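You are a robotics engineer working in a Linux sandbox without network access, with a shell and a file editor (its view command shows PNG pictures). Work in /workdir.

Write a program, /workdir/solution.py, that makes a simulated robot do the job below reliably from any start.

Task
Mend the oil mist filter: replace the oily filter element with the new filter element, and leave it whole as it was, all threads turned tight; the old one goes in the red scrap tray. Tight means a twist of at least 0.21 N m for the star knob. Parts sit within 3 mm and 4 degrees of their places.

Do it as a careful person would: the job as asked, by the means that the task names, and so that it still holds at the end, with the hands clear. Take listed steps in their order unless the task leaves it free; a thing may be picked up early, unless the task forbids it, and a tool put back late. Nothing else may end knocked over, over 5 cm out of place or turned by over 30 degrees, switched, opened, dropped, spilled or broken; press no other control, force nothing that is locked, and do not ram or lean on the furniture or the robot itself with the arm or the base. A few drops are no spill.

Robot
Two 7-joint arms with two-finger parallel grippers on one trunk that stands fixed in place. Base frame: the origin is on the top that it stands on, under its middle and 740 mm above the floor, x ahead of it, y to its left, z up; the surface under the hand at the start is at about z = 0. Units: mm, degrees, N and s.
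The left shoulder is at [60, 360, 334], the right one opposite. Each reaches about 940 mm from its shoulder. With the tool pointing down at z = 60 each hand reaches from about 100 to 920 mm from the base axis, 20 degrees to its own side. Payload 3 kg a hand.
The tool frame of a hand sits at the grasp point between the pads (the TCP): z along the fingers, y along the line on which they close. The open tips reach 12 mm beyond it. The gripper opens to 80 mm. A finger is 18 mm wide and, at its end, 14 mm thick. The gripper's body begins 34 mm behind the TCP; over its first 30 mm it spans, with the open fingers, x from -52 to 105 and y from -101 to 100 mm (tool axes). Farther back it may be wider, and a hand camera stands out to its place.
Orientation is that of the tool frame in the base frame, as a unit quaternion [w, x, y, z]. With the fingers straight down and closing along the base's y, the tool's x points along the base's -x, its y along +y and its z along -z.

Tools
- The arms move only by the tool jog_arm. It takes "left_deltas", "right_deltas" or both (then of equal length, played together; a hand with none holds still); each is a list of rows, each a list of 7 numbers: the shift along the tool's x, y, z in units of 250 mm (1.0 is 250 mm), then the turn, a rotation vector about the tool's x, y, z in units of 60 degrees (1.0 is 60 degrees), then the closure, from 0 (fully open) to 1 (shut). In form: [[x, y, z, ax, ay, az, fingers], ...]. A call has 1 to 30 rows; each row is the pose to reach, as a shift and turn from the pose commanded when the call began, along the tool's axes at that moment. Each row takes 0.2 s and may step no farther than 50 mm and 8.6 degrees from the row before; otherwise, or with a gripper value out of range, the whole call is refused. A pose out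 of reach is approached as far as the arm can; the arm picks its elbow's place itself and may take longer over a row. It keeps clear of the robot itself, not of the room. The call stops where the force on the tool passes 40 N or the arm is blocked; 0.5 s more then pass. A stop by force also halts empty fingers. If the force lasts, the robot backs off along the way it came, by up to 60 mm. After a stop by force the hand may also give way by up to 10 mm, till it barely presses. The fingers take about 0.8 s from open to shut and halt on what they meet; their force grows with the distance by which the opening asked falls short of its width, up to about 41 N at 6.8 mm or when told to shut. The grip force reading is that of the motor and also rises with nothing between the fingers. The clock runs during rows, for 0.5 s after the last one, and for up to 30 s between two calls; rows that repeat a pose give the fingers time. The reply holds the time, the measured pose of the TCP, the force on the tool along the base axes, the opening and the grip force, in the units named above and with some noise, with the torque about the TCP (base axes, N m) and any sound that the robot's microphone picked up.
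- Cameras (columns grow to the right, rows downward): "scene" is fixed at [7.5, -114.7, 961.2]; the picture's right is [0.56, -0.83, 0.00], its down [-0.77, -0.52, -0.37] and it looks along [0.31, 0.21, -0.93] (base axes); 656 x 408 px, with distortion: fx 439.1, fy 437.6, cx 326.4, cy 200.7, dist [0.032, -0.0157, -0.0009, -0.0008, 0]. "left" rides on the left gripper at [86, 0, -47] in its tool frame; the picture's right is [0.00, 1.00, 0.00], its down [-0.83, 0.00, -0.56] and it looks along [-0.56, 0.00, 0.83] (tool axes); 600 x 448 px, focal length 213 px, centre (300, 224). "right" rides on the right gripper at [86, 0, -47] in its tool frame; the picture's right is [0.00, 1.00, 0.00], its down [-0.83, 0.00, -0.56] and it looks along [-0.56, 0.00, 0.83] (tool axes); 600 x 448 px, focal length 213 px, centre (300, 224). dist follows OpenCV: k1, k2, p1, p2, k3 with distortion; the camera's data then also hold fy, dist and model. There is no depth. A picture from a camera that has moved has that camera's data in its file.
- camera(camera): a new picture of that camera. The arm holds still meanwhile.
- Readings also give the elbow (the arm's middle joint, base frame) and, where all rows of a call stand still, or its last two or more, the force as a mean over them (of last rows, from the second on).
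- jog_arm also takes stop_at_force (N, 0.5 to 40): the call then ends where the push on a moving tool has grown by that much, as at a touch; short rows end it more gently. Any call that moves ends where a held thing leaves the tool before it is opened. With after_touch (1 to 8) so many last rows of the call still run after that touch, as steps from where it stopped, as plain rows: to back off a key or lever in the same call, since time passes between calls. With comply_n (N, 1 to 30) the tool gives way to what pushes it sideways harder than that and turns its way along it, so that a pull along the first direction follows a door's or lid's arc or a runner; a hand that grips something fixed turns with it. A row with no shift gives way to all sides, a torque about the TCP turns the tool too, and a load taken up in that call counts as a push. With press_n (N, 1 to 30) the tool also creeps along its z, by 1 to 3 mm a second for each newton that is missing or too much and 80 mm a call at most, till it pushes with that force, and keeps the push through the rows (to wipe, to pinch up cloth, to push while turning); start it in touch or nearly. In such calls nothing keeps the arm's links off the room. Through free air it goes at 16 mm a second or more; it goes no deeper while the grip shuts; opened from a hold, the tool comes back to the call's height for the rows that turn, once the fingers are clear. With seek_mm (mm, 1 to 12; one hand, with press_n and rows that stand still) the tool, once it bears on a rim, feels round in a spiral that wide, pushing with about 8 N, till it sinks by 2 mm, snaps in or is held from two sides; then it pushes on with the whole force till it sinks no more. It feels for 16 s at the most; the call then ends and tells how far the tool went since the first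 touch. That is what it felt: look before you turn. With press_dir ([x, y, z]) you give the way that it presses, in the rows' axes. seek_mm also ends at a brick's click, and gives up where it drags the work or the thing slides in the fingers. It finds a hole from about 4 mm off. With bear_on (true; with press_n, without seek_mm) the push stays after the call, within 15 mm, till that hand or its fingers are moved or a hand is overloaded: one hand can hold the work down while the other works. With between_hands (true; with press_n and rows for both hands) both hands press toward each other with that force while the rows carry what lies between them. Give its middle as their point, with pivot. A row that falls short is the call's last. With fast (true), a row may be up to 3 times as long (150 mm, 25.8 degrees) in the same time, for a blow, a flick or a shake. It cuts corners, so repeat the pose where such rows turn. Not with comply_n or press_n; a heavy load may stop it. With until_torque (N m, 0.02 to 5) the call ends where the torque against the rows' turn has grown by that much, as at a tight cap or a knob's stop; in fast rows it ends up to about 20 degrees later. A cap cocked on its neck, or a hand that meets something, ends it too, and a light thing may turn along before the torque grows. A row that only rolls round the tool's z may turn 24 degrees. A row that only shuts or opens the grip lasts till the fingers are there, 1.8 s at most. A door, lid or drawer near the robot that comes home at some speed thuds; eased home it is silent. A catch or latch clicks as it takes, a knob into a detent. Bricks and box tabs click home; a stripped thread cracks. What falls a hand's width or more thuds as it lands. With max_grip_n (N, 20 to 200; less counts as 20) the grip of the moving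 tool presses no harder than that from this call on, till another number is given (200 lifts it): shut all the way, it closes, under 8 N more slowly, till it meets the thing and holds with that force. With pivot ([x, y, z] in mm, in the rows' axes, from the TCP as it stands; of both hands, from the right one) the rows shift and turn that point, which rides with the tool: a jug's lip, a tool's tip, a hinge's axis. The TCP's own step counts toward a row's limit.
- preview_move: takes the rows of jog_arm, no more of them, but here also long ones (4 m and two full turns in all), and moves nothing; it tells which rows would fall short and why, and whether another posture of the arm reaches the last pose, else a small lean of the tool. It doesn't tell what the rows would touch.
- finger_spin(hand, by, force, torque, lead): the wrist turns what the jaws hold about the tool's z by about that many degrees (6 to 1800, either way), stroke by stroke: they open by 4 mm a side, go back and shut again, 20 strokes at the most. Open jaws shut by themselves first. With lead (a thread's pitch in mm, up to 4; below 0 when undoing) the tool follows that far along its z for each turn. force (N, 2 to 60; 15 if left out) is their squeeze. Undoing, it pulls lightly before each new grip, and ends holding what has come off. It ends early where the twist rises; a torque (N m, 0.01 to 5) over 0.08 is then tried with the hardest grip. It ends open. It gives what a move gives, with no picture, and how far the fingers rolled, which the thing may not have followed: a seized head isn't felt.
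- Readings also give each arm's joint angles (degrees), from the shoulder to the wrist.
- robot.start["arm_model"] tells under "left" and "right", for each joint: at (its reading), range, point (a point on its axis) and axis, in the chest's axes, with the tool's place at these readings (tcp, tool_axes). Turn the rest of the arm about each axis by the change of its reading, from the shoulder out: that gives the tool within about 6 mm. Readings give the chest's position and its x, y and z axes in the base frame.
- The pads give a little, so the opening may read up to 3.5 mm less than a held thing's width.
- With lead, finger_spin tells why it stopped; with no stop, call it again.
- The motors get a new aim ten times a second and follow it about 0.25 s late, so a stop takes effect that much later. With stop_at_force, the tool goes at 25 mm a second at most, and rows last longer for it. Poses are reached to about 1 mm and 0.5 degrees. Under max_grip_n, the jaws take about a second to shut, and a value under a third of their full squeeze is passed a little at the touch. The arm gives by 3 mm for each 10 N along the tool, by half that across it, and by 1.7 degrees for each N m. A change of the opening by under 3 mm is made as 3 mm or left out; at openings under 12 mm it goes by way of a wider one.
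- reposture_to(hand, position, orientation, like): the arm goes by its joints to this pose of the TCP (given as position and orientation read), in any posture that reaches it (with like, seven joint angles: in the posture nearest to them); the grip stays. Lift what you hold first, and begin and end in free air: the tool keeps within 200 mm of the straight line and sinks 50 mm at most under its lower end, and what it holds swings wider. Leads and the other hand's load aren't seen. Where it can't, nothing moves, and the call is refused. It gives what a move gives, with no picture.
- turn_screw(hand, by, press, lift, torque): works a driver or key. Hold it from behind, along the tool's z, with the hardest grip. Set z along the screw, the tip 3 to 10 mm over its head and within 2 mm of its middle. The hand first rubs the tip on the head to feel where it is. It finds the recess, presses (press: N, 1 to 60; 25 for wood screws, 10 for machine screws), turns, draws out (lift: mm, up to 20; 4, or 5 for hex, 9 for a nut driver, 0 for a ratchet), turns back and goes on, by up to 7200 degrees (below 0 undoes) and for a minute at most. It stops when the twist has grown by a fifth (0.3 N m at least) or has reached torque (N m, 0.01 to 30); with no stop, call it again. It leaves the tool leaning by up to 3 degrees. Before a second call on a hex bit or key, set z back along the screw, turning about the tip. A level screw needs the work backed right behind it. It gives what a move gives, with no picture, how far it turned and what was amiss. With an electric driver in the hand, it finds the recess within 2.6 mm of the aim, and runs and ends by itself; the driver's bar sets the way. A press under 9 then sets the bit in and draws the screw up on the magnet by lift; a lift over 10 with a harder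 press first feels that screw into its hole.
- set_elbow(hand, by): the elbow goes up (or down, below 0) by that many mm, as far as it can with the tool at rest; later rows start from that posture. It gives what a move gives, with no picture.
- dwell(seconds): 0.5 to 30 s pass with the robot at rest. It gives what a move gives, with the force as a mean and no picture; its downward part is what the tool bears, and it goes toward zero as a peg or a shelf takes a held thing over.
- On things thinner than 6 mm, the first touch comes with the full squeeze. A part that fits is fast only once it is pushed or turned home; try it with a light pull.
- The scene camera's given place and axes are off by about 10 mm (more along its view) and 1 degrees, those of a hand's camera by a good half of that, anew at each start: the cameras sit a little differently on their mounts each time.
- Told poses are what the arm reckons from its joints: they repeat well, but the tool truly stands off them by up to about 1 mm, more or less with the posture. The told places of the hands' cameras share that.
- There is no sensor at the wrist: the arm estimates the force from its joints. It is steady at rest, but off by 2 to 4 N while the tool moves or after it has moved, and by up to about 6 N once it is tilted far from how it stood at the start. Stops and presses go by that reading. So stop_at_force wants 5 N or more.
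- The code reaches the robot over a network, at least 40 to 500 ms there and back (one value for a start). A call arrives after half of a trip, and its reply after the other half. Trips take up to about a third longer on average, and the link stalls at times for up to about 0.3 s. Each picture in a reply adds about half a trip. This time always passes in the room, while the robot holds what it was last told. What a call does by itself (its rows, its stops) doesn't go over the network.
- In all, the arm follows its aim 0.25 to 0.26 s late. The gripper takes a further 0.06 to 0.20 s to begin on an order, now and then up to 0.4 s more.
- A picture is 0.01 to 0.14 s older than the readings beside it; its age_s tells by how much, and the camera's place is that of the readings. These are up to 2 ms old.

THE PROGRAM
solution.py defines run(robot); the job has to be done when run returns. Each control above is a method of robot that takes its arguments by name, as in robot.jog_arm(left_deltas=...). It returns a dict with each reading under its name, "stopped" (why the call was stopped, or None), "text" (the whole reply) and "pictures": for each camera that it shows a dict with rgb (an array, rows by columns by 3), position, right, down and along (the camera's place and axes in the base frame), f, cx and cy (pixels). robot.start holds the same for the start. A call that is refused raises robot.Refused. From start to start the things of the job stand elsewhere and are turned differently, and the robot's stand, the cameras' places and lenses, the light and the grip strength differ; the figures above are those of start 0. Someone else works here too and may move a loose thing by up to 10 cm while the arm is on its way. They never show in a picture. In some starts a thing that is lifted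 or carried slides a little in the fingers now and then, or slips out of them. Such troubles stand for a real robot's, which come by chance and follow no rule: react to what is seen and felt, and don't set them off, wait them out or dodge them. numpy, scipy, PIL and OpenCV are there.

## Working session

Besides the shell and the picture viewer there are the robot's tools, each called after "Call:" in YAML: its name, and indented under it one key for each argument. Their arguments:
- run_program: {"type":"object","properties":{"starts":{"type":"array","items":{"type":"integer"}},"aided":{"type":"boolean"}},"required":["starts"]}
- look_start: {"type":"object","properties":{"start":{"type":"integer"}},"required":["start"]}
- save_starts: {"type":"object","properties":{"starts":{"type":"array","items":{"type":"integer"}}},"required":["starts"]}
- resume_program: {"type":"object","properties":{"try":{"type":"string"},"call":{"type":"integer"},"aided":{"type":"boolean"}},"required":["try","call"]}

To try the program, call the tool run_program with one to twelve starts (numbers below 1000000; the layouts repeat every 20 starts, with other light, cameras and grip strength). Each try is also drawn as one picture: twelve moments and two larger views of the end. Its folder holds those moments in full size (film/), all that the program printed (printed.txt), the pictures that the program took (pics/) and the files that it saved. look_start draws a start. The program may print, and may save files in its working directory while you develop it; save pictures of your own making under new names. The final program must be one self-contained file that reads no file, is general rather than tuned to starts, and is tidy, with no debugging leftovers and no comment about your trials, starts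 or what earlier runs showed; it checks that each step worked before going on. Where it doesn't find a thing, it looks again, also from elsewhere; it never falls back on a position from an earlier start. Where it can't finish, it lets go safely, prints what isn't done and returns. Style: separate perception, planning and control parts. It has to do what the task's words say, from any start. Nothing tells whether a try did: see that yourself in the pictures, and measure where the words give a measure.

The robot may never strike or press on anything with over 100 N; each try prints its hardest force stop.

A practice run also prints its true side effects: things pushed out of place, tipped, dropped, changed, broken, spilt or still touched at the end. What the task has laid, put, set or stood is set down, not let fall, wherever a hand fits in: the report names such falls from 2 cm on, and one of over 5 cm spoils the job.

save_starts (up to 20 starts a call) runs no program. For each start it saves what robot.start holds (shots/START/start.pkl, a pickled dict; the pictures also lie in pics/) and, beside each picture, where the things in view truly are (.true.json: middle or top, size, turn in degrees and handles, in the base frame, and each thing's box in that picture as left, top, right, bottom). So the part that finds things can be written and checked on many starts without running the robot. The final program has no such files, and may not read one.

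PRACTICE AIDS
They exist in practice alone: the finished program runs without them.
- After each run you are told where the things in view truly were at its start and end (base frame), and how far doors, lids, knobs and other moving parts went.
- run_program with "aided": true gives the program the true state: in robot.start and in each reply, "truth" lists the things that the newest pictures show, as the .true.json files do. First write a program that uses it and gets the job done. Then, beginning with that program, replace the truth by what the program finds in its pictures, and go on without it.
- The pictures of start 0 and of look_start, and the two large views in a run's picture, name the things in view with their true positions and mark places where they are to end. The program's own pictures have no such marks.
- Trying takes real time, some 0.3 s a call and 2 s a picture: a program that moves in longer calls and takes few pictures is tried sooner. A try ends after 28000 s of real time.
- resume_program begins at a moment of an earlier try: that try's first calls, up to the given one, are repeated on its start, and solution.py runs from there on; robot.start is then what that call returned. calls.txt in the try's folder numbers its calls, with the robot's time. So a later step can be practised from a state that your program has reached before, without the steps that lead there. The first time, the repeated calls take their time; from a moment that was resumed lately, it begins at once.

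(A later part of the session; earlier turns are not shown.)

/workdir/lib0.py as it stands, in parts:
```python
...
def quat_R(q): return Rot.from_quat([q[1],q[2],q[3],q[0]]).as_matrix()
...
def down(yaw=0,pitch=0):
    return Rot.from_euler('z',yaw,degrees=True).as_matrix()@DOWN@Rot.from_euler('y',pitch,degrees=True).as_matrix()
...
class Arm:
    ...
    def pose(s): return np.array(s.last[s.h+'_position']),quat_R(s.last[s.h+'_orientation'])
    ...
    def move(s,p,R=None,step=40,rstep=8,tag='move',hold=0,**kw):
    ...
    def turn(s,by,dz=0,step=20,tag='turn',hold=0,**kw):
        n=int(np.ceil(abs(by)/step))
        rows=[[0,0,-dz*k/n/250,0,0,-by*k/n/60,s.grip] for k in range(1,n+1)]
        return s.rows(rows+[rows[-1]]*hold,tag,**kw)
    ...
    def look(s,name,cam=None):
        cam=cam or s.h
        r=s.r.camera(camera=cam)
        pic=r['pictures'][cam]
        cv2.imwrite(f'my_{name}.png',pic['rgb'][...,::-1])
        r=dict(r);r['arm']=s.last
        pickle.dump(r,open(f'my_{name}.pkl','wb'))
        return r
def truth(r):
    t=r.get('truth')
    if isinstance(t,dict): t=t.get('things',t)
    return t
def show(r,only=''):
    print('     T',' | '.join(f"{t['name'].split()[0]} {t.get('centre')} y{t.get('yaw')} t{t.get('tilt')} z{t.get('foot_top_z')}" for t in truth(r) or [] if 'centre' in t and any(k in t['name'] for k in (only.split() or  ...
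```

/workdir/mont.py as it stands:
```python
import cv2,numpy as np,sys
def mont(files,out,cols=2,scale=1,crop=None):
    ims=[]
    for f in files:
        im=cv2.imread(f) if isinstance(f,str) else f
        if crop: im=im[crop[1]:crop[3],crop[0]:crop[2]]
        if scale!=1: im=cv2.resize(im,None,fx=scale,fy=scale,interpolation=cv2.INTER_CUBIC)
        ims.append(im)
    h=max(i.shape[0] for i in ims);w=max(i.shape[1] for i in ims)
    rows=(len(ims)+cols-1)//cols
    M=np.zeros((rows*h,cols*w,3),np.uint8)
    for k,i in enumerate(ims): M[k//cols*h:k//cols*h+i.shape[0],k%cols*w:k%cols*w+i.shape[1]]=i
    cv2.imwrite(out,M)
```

View /workdir/v/a.png

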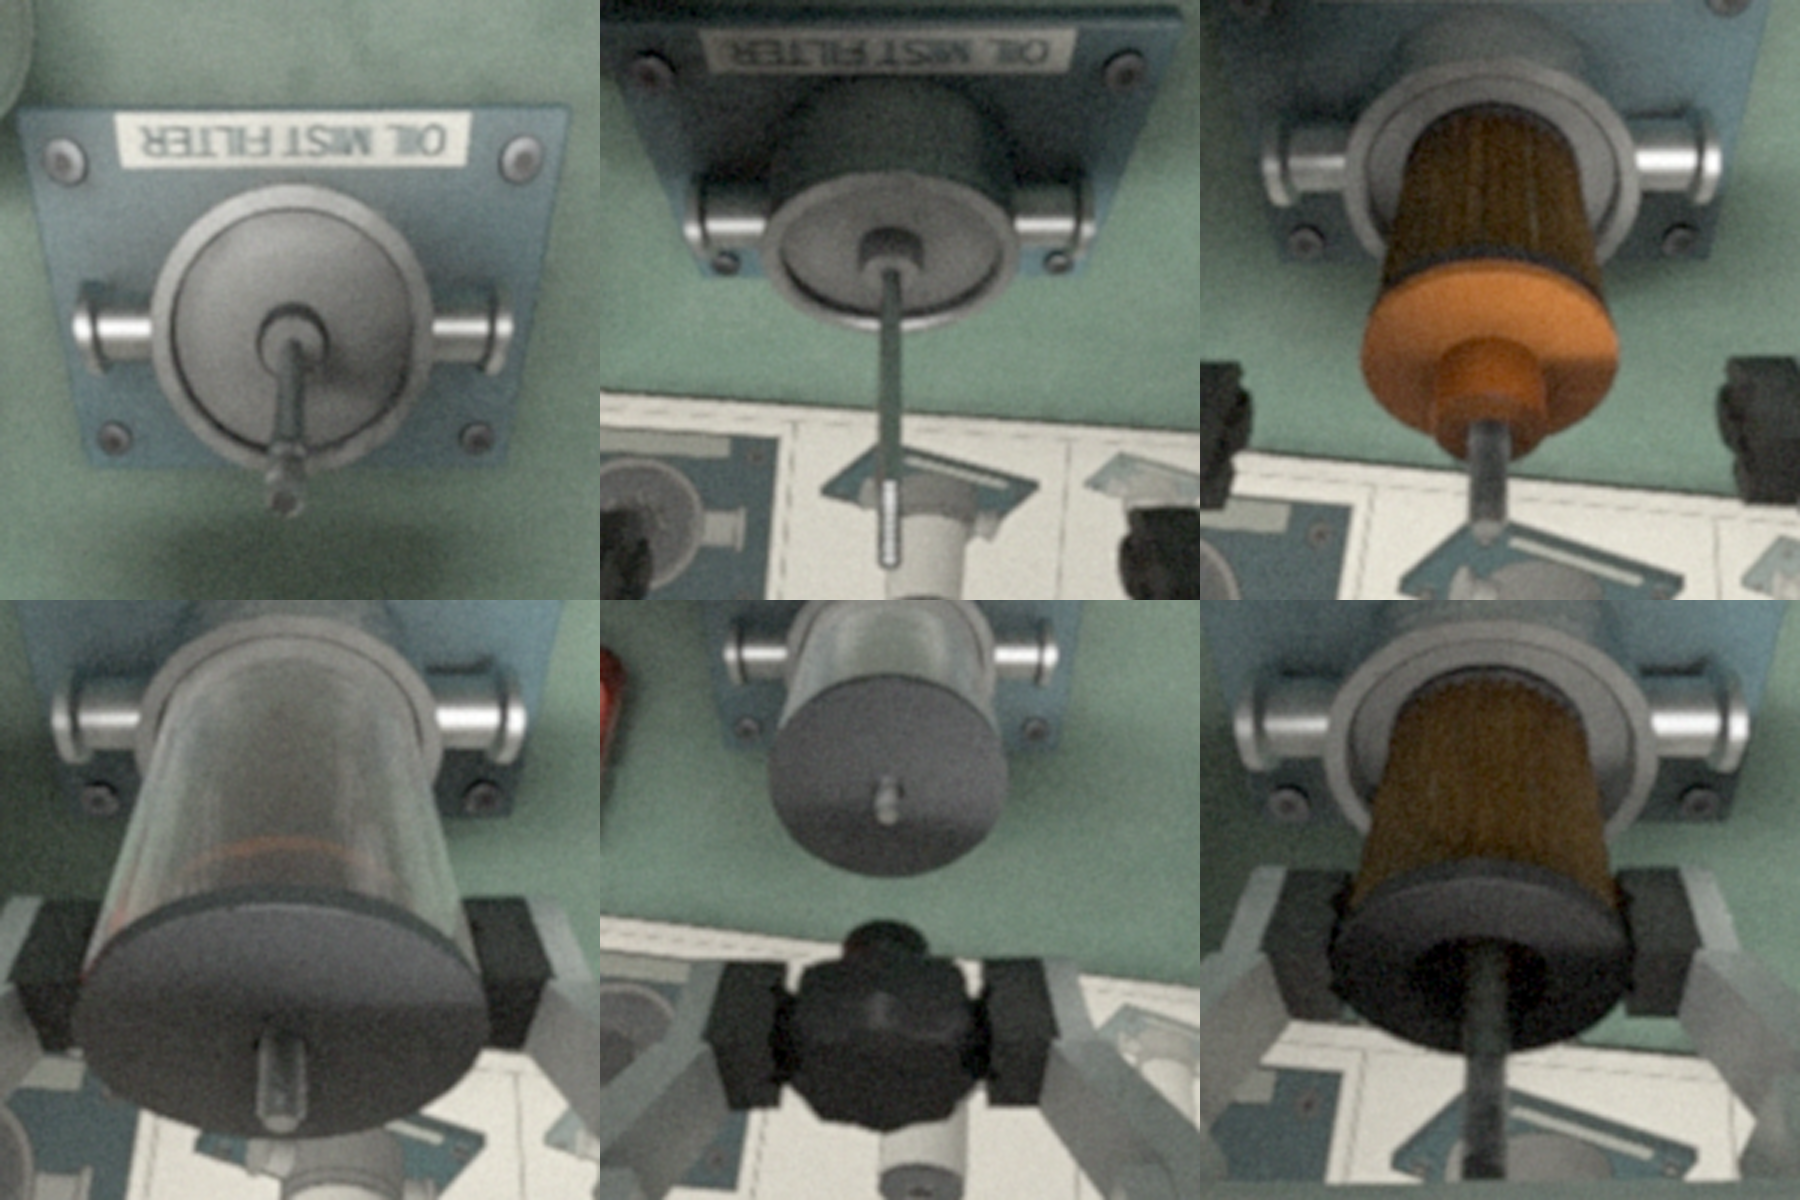

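```bash
cd /workdir; python3 -c "
from lib0 import *
np.set_printoptions(precision=3)
def f(rd,pic):
    p=np.array(rd['right_position']);R=quat_R(rd['right_orientation'])
    C=np.array([pic['right'],pic['down'],pic['along']])
    print(R.T@(pic['position']-p), (C@R)[2],(C@R)[0], pic['age_s'])
for n in 'acdejlqtuv':
    r=pickle.load(open(f'runs/007_start0/my_{n}.pkl','rb'));f(r['arm'],r['pictures']['right'])
print(r['text'],r['taken'])
for s in range(8):
    r=pickle.load(open(f'shots/{s}/start.pkl','rb'));f(r,r['pictures']['right'])
"
cat > e1.py <<'E'
def get(r,n):
    for t in truth(r):
        if t['name']==n: return np.array(t['centre'])
def run(robot):
    a=Arm(robot,'right'); b=Arm(robot,'left');a.q=b.q=True
    b.move([300,500,430],down())
    a.last=b.last
    a.move([330,-180,420],down(0,25));a.look('s0')
    a.move([330,20,420],down(0,25));r1=a.look('s1')
    a.move([330,200,420],down(0,25));r=a.look('s2')
    print(a.last['right_joint angles'],b.last['left_joint angles'],a.pose()[0])
    c=get(r1,'filter dome');e=get(r,'new filter element')
    c=c+[2,-2,0]
    a.move([c[0],c[1],300],down());
    a.move([c[0],c[1],240],down());a.look('c0')
    a.move([c[0],c[1],165],down(-40));a.look('c1')
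    for k in range(3):
        a.turn(88);a.look(f'c{k+2}')
    print(a.last['right_joint angles'])
    a.turn(-224)
    a.move([c[0],c[1],200]);
    a.move([e[0],e[1],200]);r=a.look('e0');show(r,'new')
    print(a.last['right_joint angles'],a.pose()[0]-a.p)
    a.move([e[0],e[1],130]);r=a.look('e1');show(r,'new')
    print(a.last['right_joint angles'],a.pose()[0]-a.p)
E
cat lib0.py e1.py > solution.py
```

```text
[ 86.011   0.038 -47.371] [-0.564 -0.001  0.826] [-0.002  1.    -0.001] 0.031
[ 85.505  -0.029 -47.471] [-0.563 -0.001  0.826] [-0.001  1.     0.   ] 0.041
[ 85.8     0.138 -47.6  ] [-0.564 -0.001  0.826] [-0.002  1.     0.   ] 0.037
[ 85.806  -0.323 -47.671] [-0.564 -0.     0.826] [-0.  1. -0.] 0.05
[ 85.804   0.176 -47.772] [-0.564  0.     0.826] [-0.001  1.    -0.001] 0.028
[ 85.792  -0.196 -47.857] [-0.565  0.     0.825] [-0.001  1.    -0.001] 0.021
[ 85.587  -0.02  -47.587] [-0.564 -0.002  0.826] [-0.001  1.     0.002] 0.025
[ 85.686  -0.083 -47.918] [-0.564  0.     0.826] [-0.     1.    -0.001] 0.05
[ 85.581   0.176 -47.662] [-0.563 -0.002  0.827] [-0.001  1.     0.002] 0.044
[ 85.688  -0.142 -47.687] [-0.564 -0.001  0.826] [-0.     1.     0.001] 0.024
taken 
[ 85.6   0.3 -47.8] [-0.564 -0.     0.826] [-0.  1. -0.] 0.032
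[ 85.696  -0.025 -47.829] [-0.562 -0.001  0.827] [-0.001  1.     0.001] 0.082
[ 85.8   0.  -47.5] [-0.564  0.001  0.826] [ 0.001  1.    -0.001] 0.04
[ 85.6     0.071 -47.8  ] [-0.563 -0.     0.827] [-0.001  1.     0.   ] 0.043
[ 85.6  -0.2 -47.5] [-0.562 -0.002  0.827] [0.001 1.    0.003] 0.024
[ 87.1  -0.2 -46.8] [-0.563  0.001  0.826] [0.001 1.    0.   ] 0.028
[ 85.504   0.171 -47.771] [-0.562 -0.001  0.827] [-0.003  1.    -0.001] 0.089
[ 85.895  -0.3   -47.628] [-0.563  0.002  0.826] [-0.001  1.    -0.003] 0.029
```

Call:
run_program:
  starts: [0,1]
  aided: true

```text
start 0: the program ran to its end; ended at 24 s after 24 calls; force stops 0; side effects: none; picture: runs/008_start0/film.png
truly, at the start (base frame, mm): new filter element middle [329.0, 192.0, 28.0], turned 135.0 degrees; filter dome middle [260.0, 0.0, 72.0], turned -90.0 degrees; star knob middle [260.0, 0.0, 122.0], turned -90.0 degrees; oily filter element middle [260.0, 0.0, 62.0], turned -90.0 degrees; tray top [291.0, -182.0, 4.0], turned -116.0 degrees; filter leaflet middle [529.0, -18.0, 133.0], turned -100.0 degrees; red scrap tray middle [291.0, -182.0, 14.0], turned -116.0 degrees
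truly, at the end (base frame, mm): new filter element middle [329.0, 192.0, 28.0], turned 135.0 degrees; filter dome middle [260.0, 0.0, 72.0], turned -90.0 degrees; star knob middle [260.0, 0.0, 122.0], turned -90.0 degrees; oily filter element middle [260.0, 0.0, 62.0], turned -90.0 degrees; tray top [291.0, -182.0, 4.0], turned -116.0 degrees; filter leaflet middle [529.0, -18.0, 133.0], turned -100.0 degrees; red scrap tray middle [291.0, -182.0, 14.0], turned -116.0 degrees
[36.9, 22.2, 26.3, 78.0, 12.2, 94.0, 62.1] [1.0, -57.1, -20.9, 147.2, -17.0, 88.1, -10.4] [330.1 200.4 420.5]
[45.2, -5.6, 15.9, 153.9, 2.7, 31.5, -165.6]
     T new [329.0, 192.0, 28.0] y135.0 t0 z[0.0, 56.0]
[36.5, 22.9, 29.4, 111.5, -14.6, 49.4, 73.5] [ 0.2  0.1 -0.4]
     T new [329.0, 192.0, 28.0] y135.0 t0 z[0.0, 56.0]
[39.0, 29.8, 26.1, 112.6, -19.1, 41.7, 76.4] [0.  0.5 0.3]

start 1: the program ran to its end; ended at 27 s after 24 calls; force stops 0; side effects: none; picture: runs/008_start1/film.png
truly, at the start (base frame, mm): new filter element middle [197.0, 122.0, 28.0], turned 12.0 degrees; pressure disc middle [260.0, -100.0, 95.0], turned -90.0 degrees; filter dome middle [260.0, -100.0, 72.0], turned -90.0 degrees; star knob middle [260.0, -100.0, 122.0], turned -90.0 degrees; oily filter element middle [260.0, -100.0, 62.0], turned -90.0 degrees; filter leaflet middle [514.0, 33.0, 133.0], turned -103.0 degrees; red scrap tray middle [254.0, -282.0, 14.0], turned -95.0 degrees; yellow sensor middle [370.0, -632.0, 46.0], turned -90.0 degrees
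truly, at the end (base frame, mm): new filter element middle [197.0, 122.0, 28.0], turned 12.0 degrees; pressure disc middle [260.0, -100.0, 95.0], turned -90.0 degrees; filter dome middle [260.0, -100.0, 72.0], turned -90.0 degrees; oily filter element middle [260.0, -100.0, 62.0], turned -90.0 degrees; filter leaflet middle [514.0, 33.0, 133.0], turned -103.0 degrees; red scrap tray middle [254.0, -282.0, 14.0], turned -95.0 degrees
[30.4, 23.2, 34.7, 78.9, 9.3, 92.8, 63.8] [6.0, -58.8, -23.8, 147.0, -20.0, 89.5, -6.8] [329.7 200.2 419. ]
[61.1, -19.7, -11.1, 168.7, -7.2, 30.8, -167.6]
     T new [197.0, 122.0, 28.0] y12.0 t0 z[0.0, 56.0]
[19.8, 5.7, 54.2, 136.0, -7.2, 41.0, 79.6] [ 0.  -0.2  0. ]
     T new [197.0, 122.0, 28.0] y12.0 t0 z[0.0, 56.0]
[26.5, 17.7, 45.7, 136.5, -23.7, 33.0, 91.1] [-0.1  0.1  0.2]
```

```bash
cd /workdir; python3 -c "
from mont import *
mont([f'runs/008_start1/my_{n}.png' for n in 's0 s1 s2 c0 c1 c2 c4 e0 e1'.split()],'v/a.png',3)"
```

```text
(no output)
```

View /workdir/v/a.png

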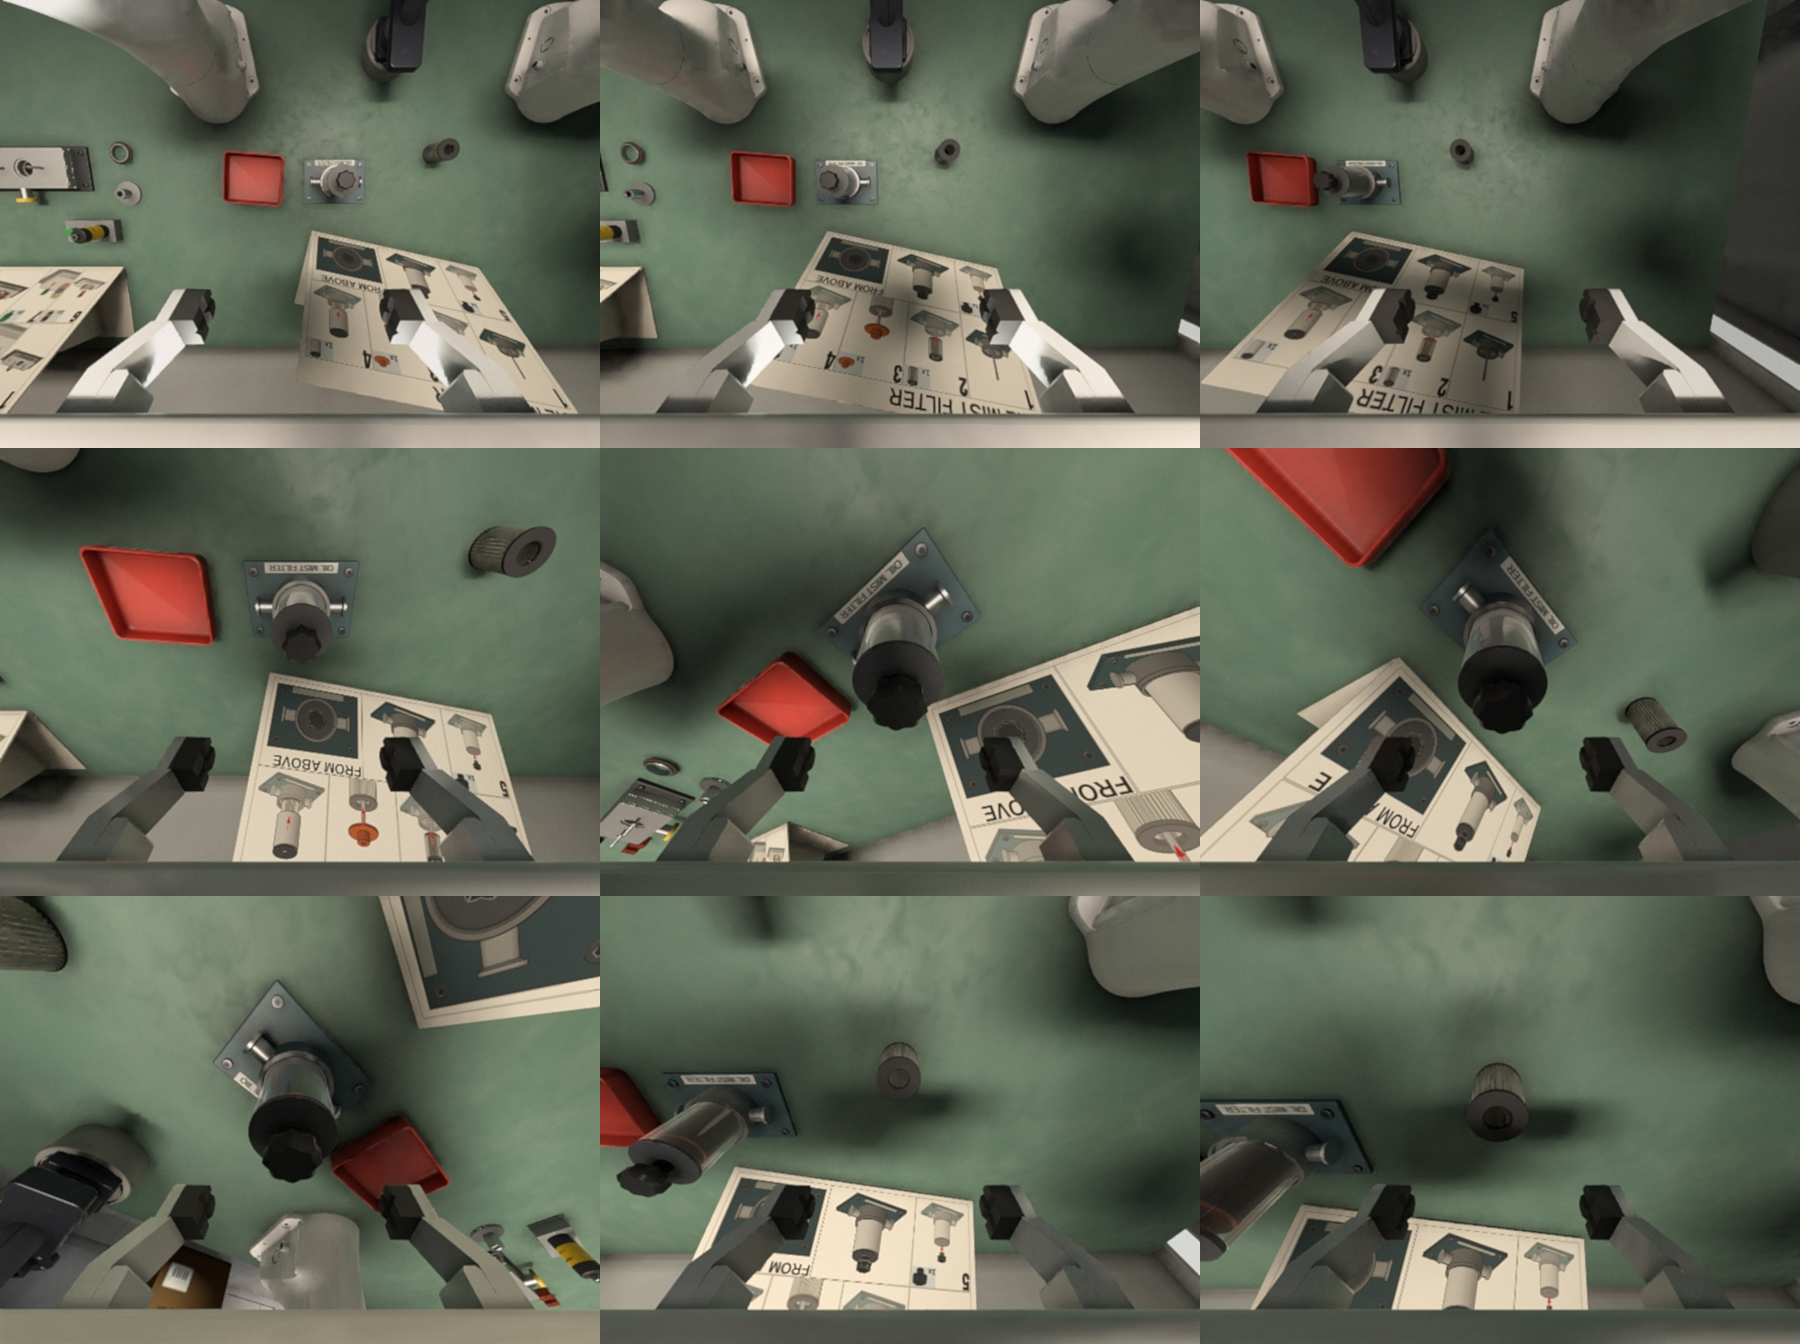

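```bash
cd /workdir; sed -i "s/a.move(\[e\[0\],e\[1\],200\]);r=a.look('e0')/a.move([e[0],e[1],200],down(20 if e[0]<200 else 0),hold=1);r=a.look('e0')/; s/print(a.last\['right_joint angles'\],b.last.*$/pass/; s/^    print(a.last\['right_joint angles'\])$//; s/^    print(a.last\['right_joint angles'\],a.pose()\[0\]-a.p)$/    print(a.pose()[0]-a.p)/; s/a.turn(88);/a.turn(88,hold=1);/" e1.py; cat lib0.py e1.py > solution.py
```

```text
(no output)
```

Call:
run_program:
  starts: [2,3,4,5,6,7,8,13,14,16,18,19]
  aided: true

```text
start 2: the program ran to its end; ended at 26 s after 24 calls; force stops 0; side effects: none; picture: runs/009_start2/film.png
truly, at the start (base frame, mm): new filter element middle [405.0, 126.0, 28.0], turned -73.0 degrees; filter dome middle [310.0, 50.0, 72.0], turned -90.0 degrees; star knob middle [310.0, 50.0, 122.0], turned -90.0 degrees; oily filter element middle [310.0, 50.0, 62.0], turned -90.0 degrees; tray top [385.0, -138.0, 4.0], turned -68.0 degrees; filter leaflet middle [617.0, 140.0, 133.0], turned -88.0 degrees; red scrap tray middle [385.0, -138.0, 14.0], turned -68.0 degrees
truly, at the end (base frame, mm): new filter element middle [405.0, 126.0, 28.0], turned -73.0 degrees; pressure disc middle [310.0, 50.0, 95.0], turned -90.0 degrees; filter dome middle [310.0, 50.0, 72.0], turned -90.0 degrees; star knob middle [310.0, 50.0, 122.0], turned -90.0 degrees; oily filter element middle [310.0, 50.0, 62.0], turned -90.0 degrees; tray top [385.0, -138.0, 4.0], turned -68.0 degrees; filter leaflet middle [617.0, 140.0, 133.0], turned -88.0 degrees; red scrap tray middle [385.0, -138.0, 14.0], turned -68.0 degrees
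     T new [405.0, 126.0, 28.0] y-73.0 t0 z[0.0, 56.0]
[-0.   0.3  0. ]
     T new [405.0, 126.0, 28.0] y-73.0 t0 z[0.0, 56.0]
[0.  0.3 0.3]

start 3: the program ran to its end; ended at 26 s after 24 calls; force stops 0; side effects: none; picture: runs/009_start3/film.png
truly, at the start (base frame, mm): new filter element middle [307.0, 195.0, 28.0], turned -139.0 degrees; pressure disc middle [260.0, 0.0, 95.0], turned -90.0 degrees; filter dome middle [260.0, 0.0, 72.0], turned -90.0 degrees; star knob middle [260.0, 0.0, 122.0], turned -90.0 degrees; oily filter element middle [260.0, 0.0, 62.0], turned -90.0 degrees; filter leaflet middle [535.0, 60.0, 133.0], turned -99.0 degrees; red scrap tray middle [296.0, -231.0, 14.0], turned -109.0 degrees; yellow sensor middle [370.0, -532.0, 46.0], turned -90.0 degrees; adapter flange middle [285.0, -475.0, 15.0], turned -90.0 degrees; sensor stand middle [370.0, -560.0, 11.0], turned -90.0 degrees
truly, at the end (base frame, mm): new filter element middle [307.0, 195.0, 28.0], turned -139.0 degrees; filter dome middle [260.0, 0.0, 72.0], turned -90.0 degrees; star knob middle [260.0, 0.0, 122.0], turned -90.0 degrees; oily filter element middle [260.0, 0.0, 62.0], turned -90.0 degrees; filter leaflet middle [535.0, 60.0, 133.0], turned -99.0 degrees; red scrap tray middle [296.0, -231.0, 14.0], turned -109.0 degrees
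     T new [307.0, 195.0, 28.0] y-139.0 t0 z[0.0, 56.0]
[ 1.  -0.1 -0.2]
     T new [307.0, 195.0, 28.0] y-139.0 t0 z[0.0, 56.0]
[0.4 0.1 0.4]

start 4: the program ran to its end; ended at 37 s after 24 calls; force stops 0; side effects: none; picture: runs/009_start4/film.png
truly, at the start (base frame, mm): new filter element middle [281.0, 253.0, 28.0], turned -144.0 degrees; pressure disc middle [310.0, 0.0, 95.0], turned -90.0 degrees; filter dome middle [310.0, 0.0, 72.0], turned -90.0 degrees; star knob middle [310.0, 0.0, 122.0], turned -90.0 degrees; oily filter element middle [310.0, 0.0, 62.0], turned -90.0 degrees; tray top [289.0, -189.0, 4.0], turned -127.0 degrees; filter leaflet middle [607.0, -47.0, 133.0], turned -92.0 degrees
truly, at the end (base frame, mm): new filter element middle [281.0, 253.0, 28.0], turned -144.0 degrees; filter dome middle [310.0, 0.0, 72.0], turned -90.0 degrees; oily filter element middle [310.0, 0.0, 62.0], turned -90.0 degrees; tray top [289.0, -189.0, 4.0], turned -127.0 degrees; filter leaflet middle [607.0, -47.0, 133.0], turned -92.0 degrees
     T new [281.0, 253.0, 28.0] y-144.0 t0 z[0.0, 56.0]
[ 0.3  0.1 -1. ]
     T new [281.0, 253.0, 28.0] y-144.0 t0 z[0.0, 56.0]
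[-0.2  0.3  0. ]

start 5: the program ran to its end; ended at 34 s after 24 calls; force stops 0; side effects: none; picture: runs/009_start5/film.png
truly, at the start (base frame, mm): new filter element middle [171.0, -122.0, 28.0], turned -160.0 degrees; pressure disc middle [310.0, -100.0, 95.0], turned -90.0 degrees; filter dome middle [310.0, -100.0, 72.0], turned -90.0 degrees; star knob middle [310.0, -100.0, 122.0], turned -90.0 degrees; oily filter element middle [310.0, -100.0, 62.0], turned -90.0 degrees; tray top [252.0, -298.0, 4.0], turned -80.0 degrees; filter leaflet middle [615.0, -125.0, 133.0], turned -93.0 degrees; yellow sensor middle [420.0, -632.0, 46.0], turned -90.0 degrees; adapter flange middle [335.0, -575.0, 15.0], turned -90.0 degrees; vent stopper middle [420.0, -692.0, 24.0], turned -90.0 degrees; sensor stand middle [420.0, -660.0, 11.0], turned -90.0 degrees; centring ring middle [245.0, -580.0, 5.0], turned -90.0 degrees
truly, at the end (base frame, mm): new filter element middle [171.0, -122.0, 28.0], turned -160.0 degrees; pressure disc middle [310.0, -100.0, 95.0], turned -90.0 degrees; filter dome middle [310.0, -100.0, 72.0], turned -90.0 degrees; star knob middle [310.0, -100.0, 122.0], turned -90.0 degrees; oily filter element middle [310.0, -100.0, 62.0], turned -90.0 degrees; tray top [252.0, -298.0, 4.0], turned -80.0 degrees; red scrap tray middle [252.0, -298.0, 14.0], turned -80.0 degrees; filter leaflet middle [615.0, -125.0, 133.0], turned -93.0 degrees
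     T new [171.0, -122.0, 28.0] y-160.0 t0 z[0.0, 56.0]
[ 0.  -0.4 -0.3]
     T new [171.0, -122.0, 28.0] y-160.0 t0 z[0.0, 56.0]
[-0.6 -0.8 -0.1]

start 6: the program ran to its end; ended at 28 s after 24 calls; force stops 0; side effects: none; picture: runs/009_start6/film.png
truly, at the start (base frame, mm): new filter element middle [164.0, 195.0, 28.0], turned -46.0 degrees; pressure disc middle [260.0, 100.0, 95.0], turned -90.0 degrees; filter dome middle [260.0, 100.0, 72.0], turned -90.0 degrees; star knob middle [260.0, 100.0, 122.0], turned -90.0 degrees; oily filter element middle [260.0, 100.0, 62.0], turned -90.0 degrees; tray top [149.0, -49.0, 4.0], turned -62.0 degrees; filter leaflet middle [524.0, 59.0, 133.0], turned -96.0 degrees
truly, at the end (base frame, mm): new filter element middle [164.0, 195.0, 28.0], turned -46.0 degrees; pressure disc middle [260.0, 100.0, 95.0], turned -90.0 degrees; filter dome middle [260.0, 100.0, 72.0], turned -90.0 degrees; star knob middle [260.0, 100.0, 122.0], turned -90.0 degrees; oily filter element middle [260.0, 100.0, 62.0], turned -90.0 degrees; tray top [149.0, -49.0, 4.0], turned -62.0 degrees; red scrap tray middle [149.0, -49.0, 14.0], turned -62.0 degrees; filter leaflet middle [524.0, 59.0, 133.0], turned -96.0 degrees
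     T new [164.0, 195.0, 28.0] y-46.0 t0 z[0.0, 56.0]
[ 11.2 -11.   -0.4]
     T new [164.0, 195.0, 28.0] y-46.0 t0 z[0.0, 56.0]
[ 11.8 -11.    0.1]

start 7: the program ran to its end; ended at 29 s after 24 calls; force stops 0; side effects: none; picture: runs/009_start7/film.png
truly, at the start (base frame, mm): new filter element middle [421.0, 133.0, 28.0], turned -171.0 degrees; pressure disc middle [310.0, 50.0, 95.0], turned -90.0 degrees; filter dome middle [310.0, 50.0, 72.0], turned -90.0 degrees; star knob middle [310.0, 50.0, 122.0], turned -90.0 degrees; oily filter element middle [310.0, 50.0, 62.0], turned -90.0 degrees; tray top [306.0, -141.0, 4.0], turned -106.0 degrees; filter leaflet middle [610.0, 64.0, 133.0], turned -94.0 degrees; red scrap tray middle [306.0, -141.0, 14.0], turned -106.0 degrees
truly, at the end (base frame, mm): new filter element middle [421.0, 133.0, 28.0], turned -171.0 degrees; pressure disc middle [310.0, 50.0, 95.0], turned -90.0 degrees; filter dome middle [310.0, 50.0, 72.0], turned -90.0 degrees; star knob middle [310.0, 50.0, 122.0], turned -90.0 degrees; oily filter element middle [310.0, 50.0, 62.0], turned -90.0 degrees; tray top [306.0, -141.0, 4.0], turned -106.0 degrees; filter leaflet middle [610.0, 64.0, 133.0], turned -94.0 degrees; red scrap tray middle [306.0, -141.0, 14.0], turned -106.0 degrees
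     T new [421.0, 133.0, 28.0] y-171.0 t0 z[0.0, 56.0]
[-0.3 -0.1 -0.3]
     T new [421.0, 133.0, 28.0] y-171.0 t0 z[0.0, 56.0]
[-0.1 -0.1  0.1]

start 8: the program ran to its end; ended at 30 s after 24 calls; force stops 0; side effects: none; picture: runs/009_start8/film.png
truly, at the start (base frame, mm): new filter element middle [352.0, 80.0, 28.0], turned -5.0 degrees; pressure disc middle [260.0, -50.0, 95.0], turned -90.0 degrees; filter dome middle [260.0, -50.0, 72.0], turned -90.0 degrees; star knob middle [260.0, -50.0, 122.0], turned -90.0 degrees; oily filter element middle [260.0, -50.0, 62.0], turned -90.0 degrees; tray top [240.0, -254.0, 4.0], turned -106.0 degrees; filter leaflet middle [543.0, -97.0, 133.0], turned -77.0 degrees; red scrap tray middle [240.0, -254.0, 14.0], turned -106.0 degrees; yellow sensor middle [370.0, -582.0, 46.0], turned -90.0 degrees
truly, at the end (base frame, mm): new filter element middle [352.0, 80.0, 28.0], turned -5.0 degrees; pressure disc middle [260.0, -50.0, 95.0], turned -90.0 degrees; filter dome middle [260.0, -50.0, 72.0], turned -90.0 degrees; star knob middle [260.0, -50.0, 122.0], turned -90.0 degrees; oily filter element middle [260.0, -50.0, 62.0], turned -90.0 degrees; tray top [240.0, -254.0, 4.0], turned -106.0 degrees; filter leaflet middle [543.0, -97.0, 133.0], turned -77.0 degrees; red scrap tray middle [240.0, -254.0, 14.0], turned -106.0 degrees
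     T new [352.0, 80.0, 28.0] y-5.0 t0 z[0.0, 56.0]
[ 0.3 -0.6 -0.4]
     T new [352.0, 80.0, 28.0] y-5.0 t0 z[0.0, 56.0]
[-0.2 -0.1  0.5]

start 13: the program ran to its end; ended at 34 s after 24 calls; force stops 0; side effects: none; picture: runs/009_start13/film.png
truly, at the start (base frame, mm): new filter element middle [152.0, 116.0, 28.0], turned 7.0 degrees; filter dome middle [260.0, 100.0, 72.0], turned -90.0 degrees; star knob middle [260.0, 100.0, 122.0], turned -90.0 degrees; oily filter element middle [260.0, 100.0, 62.0], turned -90.0 degrees; tray top [272.0, -139.0, 4.0], turned -85.0 degrees; filter leaflet middle [483.0, -38.0, 133.0], turned -93.0 degrees
truly, at the end (base frame, mm): new filter element middle [152.0, 116.0, 28.0], turned 7.0 degrees; pressure disc middle [260.0, 100.0, 95.0], turned -90.0 degrees; filter dome middle [260.0, 100.0, 72.0], turned -90.0 degrees; star knob middle [260.0, 100.0, 122.0], turned -90.0 degrees; oily filter element middle [260.0, 100.0, 62.0], turned -90.0 degrees; tray top [272.0, -139.0, 4.0], turned -85.0 degrees; red scrap tray middle [272.0, -139.0, 14.0], turned -85.0 degrees; filter leaflet middle [483.0, -38.0, 133.0], turned -93.0 degrees
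     T new [152.0, 116.0, 28.0] y7.0 t0 z[0.0, 56.0]
[-0.4  0.   0.9]
     T new [152.0, 116.0, 28.0] y7.0 t0 z[0.0, 56.0]
[-0.6 -0.2  0.9]

start 14: the program ran to its end; ended at 27 s after 24 calls; force stops 0; side effects: none; picture: runs/009_start14/film.png
truly, at the start (base frame, mm): new filter element middle [130.0, 67.0, 28.0], turned -55.0 degrees; filter dome middle [260.0, -50.0, 72.0], turned -90.0 degrees; star knob middle [260.0, -50.0, 122.0], turned -90.0 degrees; oily filter element middle [260.0, -50.0, 62.0], turned -90.0 degrees; tray top [196.0, -245.0, 4.0], turned -81.0 degrees; filter leaflet middle [453.0, -45.0, 133.0], turned -93.0 degrees; yellow sensor middle [370.0, -582.0, 46.0], turned -90.0 degrees
truly, at the end (base frame, mm): new filter element middle [130.0, 67.0, 28.0], turned -55.0 degrees; pressure disc middle [260.0, -50.0, 95.0], turned -90.0 degrees; filter dome middle [260.0, -50.0, 72.0], turned -90.0 degrees; star knob middle [260.0, -50.0, 122.0], turned -90.0 degrees; oily filter element middle [260.0, -50.0, 62.0], turned -90.0 degrees; filter leaflet middle [453.0, -45.0, 133.0], turned -93.0 degrees; red scrap tray middle [196.0, -245.0, 14.0], turned -81.0 degrees
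     T new [130.0, 67.0, 28.0] y-55.0 t0 z[0.0, 56.0]
[-0.7 -0.2 -0.2]
     T new [130.0, 67.0, 28.0] y-55.0 t0 z[0.0, 56.0]
[-0.5 -0.1  0.5]

start 16: the program ran to its end; ended at 30 s after 24 calls; force stops 0; side effects: none; picture: runs/009_start16/film.png
truly, at the start (base frame, mm): new filter element middle [452.0, 185.0, 28.0], turned -118.0 degrees; pressure disc middle [310.0, -50.0, 95.0], turned -90.0 degrees; filter dome middle [310.0, -50.0, 72.0], turned -90.0 degrees; star knob middle [310.0, -50.0, 122.0], turned -90.0 degrees; oily filter element middle [310.0, -50.0, 62.0], turned -90.0 degrees; filter leaflet middle [525.0, -117.0, 133.0], turned -77.0 degrees; yellow sensor middle [420.0, -582.0, 46.0], turned -90.0 degrees; adapter flange middle [335.0, -525.0, 15.0], turned -90.0 degrees; sensor stand middle [420.0, -610.0, 11.0], turned -90.0 degrees; vent stopper middle [420.0, -642.0, 24.0], turned -90.0 degrees
truly, at the end (base frame, mm): new filter element middle [452.0, 185.0, 28.0], turned -118.0 degrees; pressure disc middle [310.0, -50.0, 95.0], turned -90.0 degrees; filter dome middle [310.0, -50.0, 72.0], turned -90.0 degrees; star knob middle [310.0, -50.0, 122.0], turned -90.0 degrees; oily filter element middle [310.0, -50.0, 62.0], turned -90.0 degrees; filter leaflet middle [525.0, -117.0, 133.0], turned -77.0 degrees
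     T new [452.0, 185.0, 28.0] y-118.0 t0 z[0.0, 56.0]
[-0.6  0.4  0.1]
     T new [452.0, 185.0, 28.0] y-118.0 t0 z[0.0, 56.0]
[-0.1  0.9 -0.5]

start 18: the program ran to its end; ended at 32 s after 24 calls; force stops 0; side effects: none; picture: runs/009_start18/film.png
truly, at the start (base frame, mm): new filter element middle [230.0, 82.0, 28.0], turned 135.0 degrees; pressure disc middle [210.0, -50.0, 95.0], turned -90.0 degrees; filter dome middle [210.0, -50.0, 72.0], turned -90.0 degrees; star knob middle [210.0, -50.0, 122.0], turned -90.0 degrees; oily filter element middle [210.0, -50.0, 62.0], turned -90.0 degrees; tray top [72.0, -161.0, 4.0], turned -89.0 degrees; filter leaflet middle [473.0, 18.0, 133.0], turned -81.0 degrees; yellow sensor middle [320.0, -582.0, 46.0], turned -90.0 degrees
truly, at the end (base frame, mm): new filter element middle [230.0, 82.0, 28.0], turned 135.0 degrees; pressure disc middle [210.0, -50.0, 95.0], turned -90.0 degrees; filter dome middle [210.0, -50.0, 72.0], turned -90.0 degrees; star knob middle [210.0, -50.0, 122.0], turned -90.0 degrees; oily filter element middle [210.0, -50.0, 62.0], turned -90.0 degrees; tray top [72.0, -161.0, 4.0], turned -89.0 degrees; filter leaflet middle [473.0, 18.0, 133.0], turned -81.0 degrees; red scrap tray middle [72.0, -161.0, 14.0], turned -89.0 degrees
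     T new [230.0, 82.0, 28.0] y135.0 t0 z[0.0, 56.0]
[ 0.1 -0.4 -0.2]
     T new [230.0, 82.0, 28.0] y135.0 t0 z[0.0, 56.0]
[-0.6  0.1  0.1]

start 19: the program ran to its end; ended at 32 s after 24 calls; force stops 0; side effects: none; picture: runs/009_start19/film.png
truly, at the start (base frame, mm): new filter element middle [220.0, 158.0, 28.0], turned 49.0 degrees; pressure disc middle [310.0, 50.0, 95.0], turned -90.0 degrees; filter dome middle [310.0, 50.0, 72.0], turned -90.0 degrees; star knob middle [310.0, 50.0, 122.0], turned -90.0 degrees; oily filter element middle [310.0, 50.0, 62.0], turned -90.0 degrees; tray top [181.0, -93.0, 4.0], turned -68.0 degrees; filter leaflet middle [552.0, 153.0, 133.0], turned -71.0 degrees
truly, at the end (base frame, mm): new filter element middle [220.0, 158.0, 28.0], turned 49.0 degrees; pressure disc middle [310.0, 50.0, 95.0], turned -90.0 degrees; filter dome middle [310.0, 50.0, 72.0], turned -90.0 degrees; star knob middle [310.0, 50.0, 122.0], turned -90.0 degrees; oily filter element middle [310.0, 50.0, 62.0], turned -90.0 degrees; tray top [181.0, -93.0, 4.0], turned -68.0 degrees; red scrap tray middle [181.0, -93.0, 14.0], turned -68.0 degrees; filter leaflet middle [552.0, 153.0, 133.0], turned -71.0 degrees
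     T new [220.0, 158.0, 28.0] y49.0 t0 z[0.0, 56.0]
[0.2 0.4 0.1]
     T new [220.0, 158.0, 28.0] y49.0 t0 z[0.0, 56.0]
[0.1 0.5 0.3]
```

```bash
cd /workdir
cat > g0.py <<'E'
from lib0 import *
def load(run,n): return pickle.load(open(f'runs/{run}/my_{n}.pkl','rb'))
def proj(pic,P):
    A=np.array([pic['right'],pic['down'],pic['along']]);c=(P-pic['position'])@A.T
    return np.stack([pic['cx']+pic['f']*c[...,0]/c[...,2],pic['cy']+pic['f']*c[...,1]/c[...,2]],-1)
def ortho(pic,x0,x1,y0,y1,z,res):
    X,Y=np.meshgrid(np.arange(x1,x0,-res),np.arange(y1,y0,-res),indexing='ij')
    uv=proj(pic,np.stack([X,Y,X*0+z],-1)).astype(np.float32)
    return cv2.remap(pic['rgb'][...,::-1].copy(),uv[...,0],uv[...,1],cv2.INTER_CUBIC)
E
python3 -c "
from g0 import *
from mont import *
ims=[]
for run,n,c in [('007_start0','t',(260,0)),('007_start0','s',(260,0)),('008_start1','c0',(260,-100))]:
    im=ortho(load(run,n)['pictures']['right'],c[0]-80,c[0]+80,c[1]-80,c[1]+80,7,0.25)
    for k in range(0,640,40): im[k,::4]=255; im[::4,k]=255
    ims.append(im)
mont(ims,'v/a.png',3)
ims=[]
for s in (2,3,4,5,6,7,8,13,14,16,18,19):
    ims.append(cv2.imread(f'runs/009_start{s}/my_c2.png')[60:300,180:420])
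    ims.append(cv2.imread(f'runs/009_start{s}/my_e1.png')[60:300,180:420])
mont(ims,'v/b.png',8)
"
```

```text
(no output)
```

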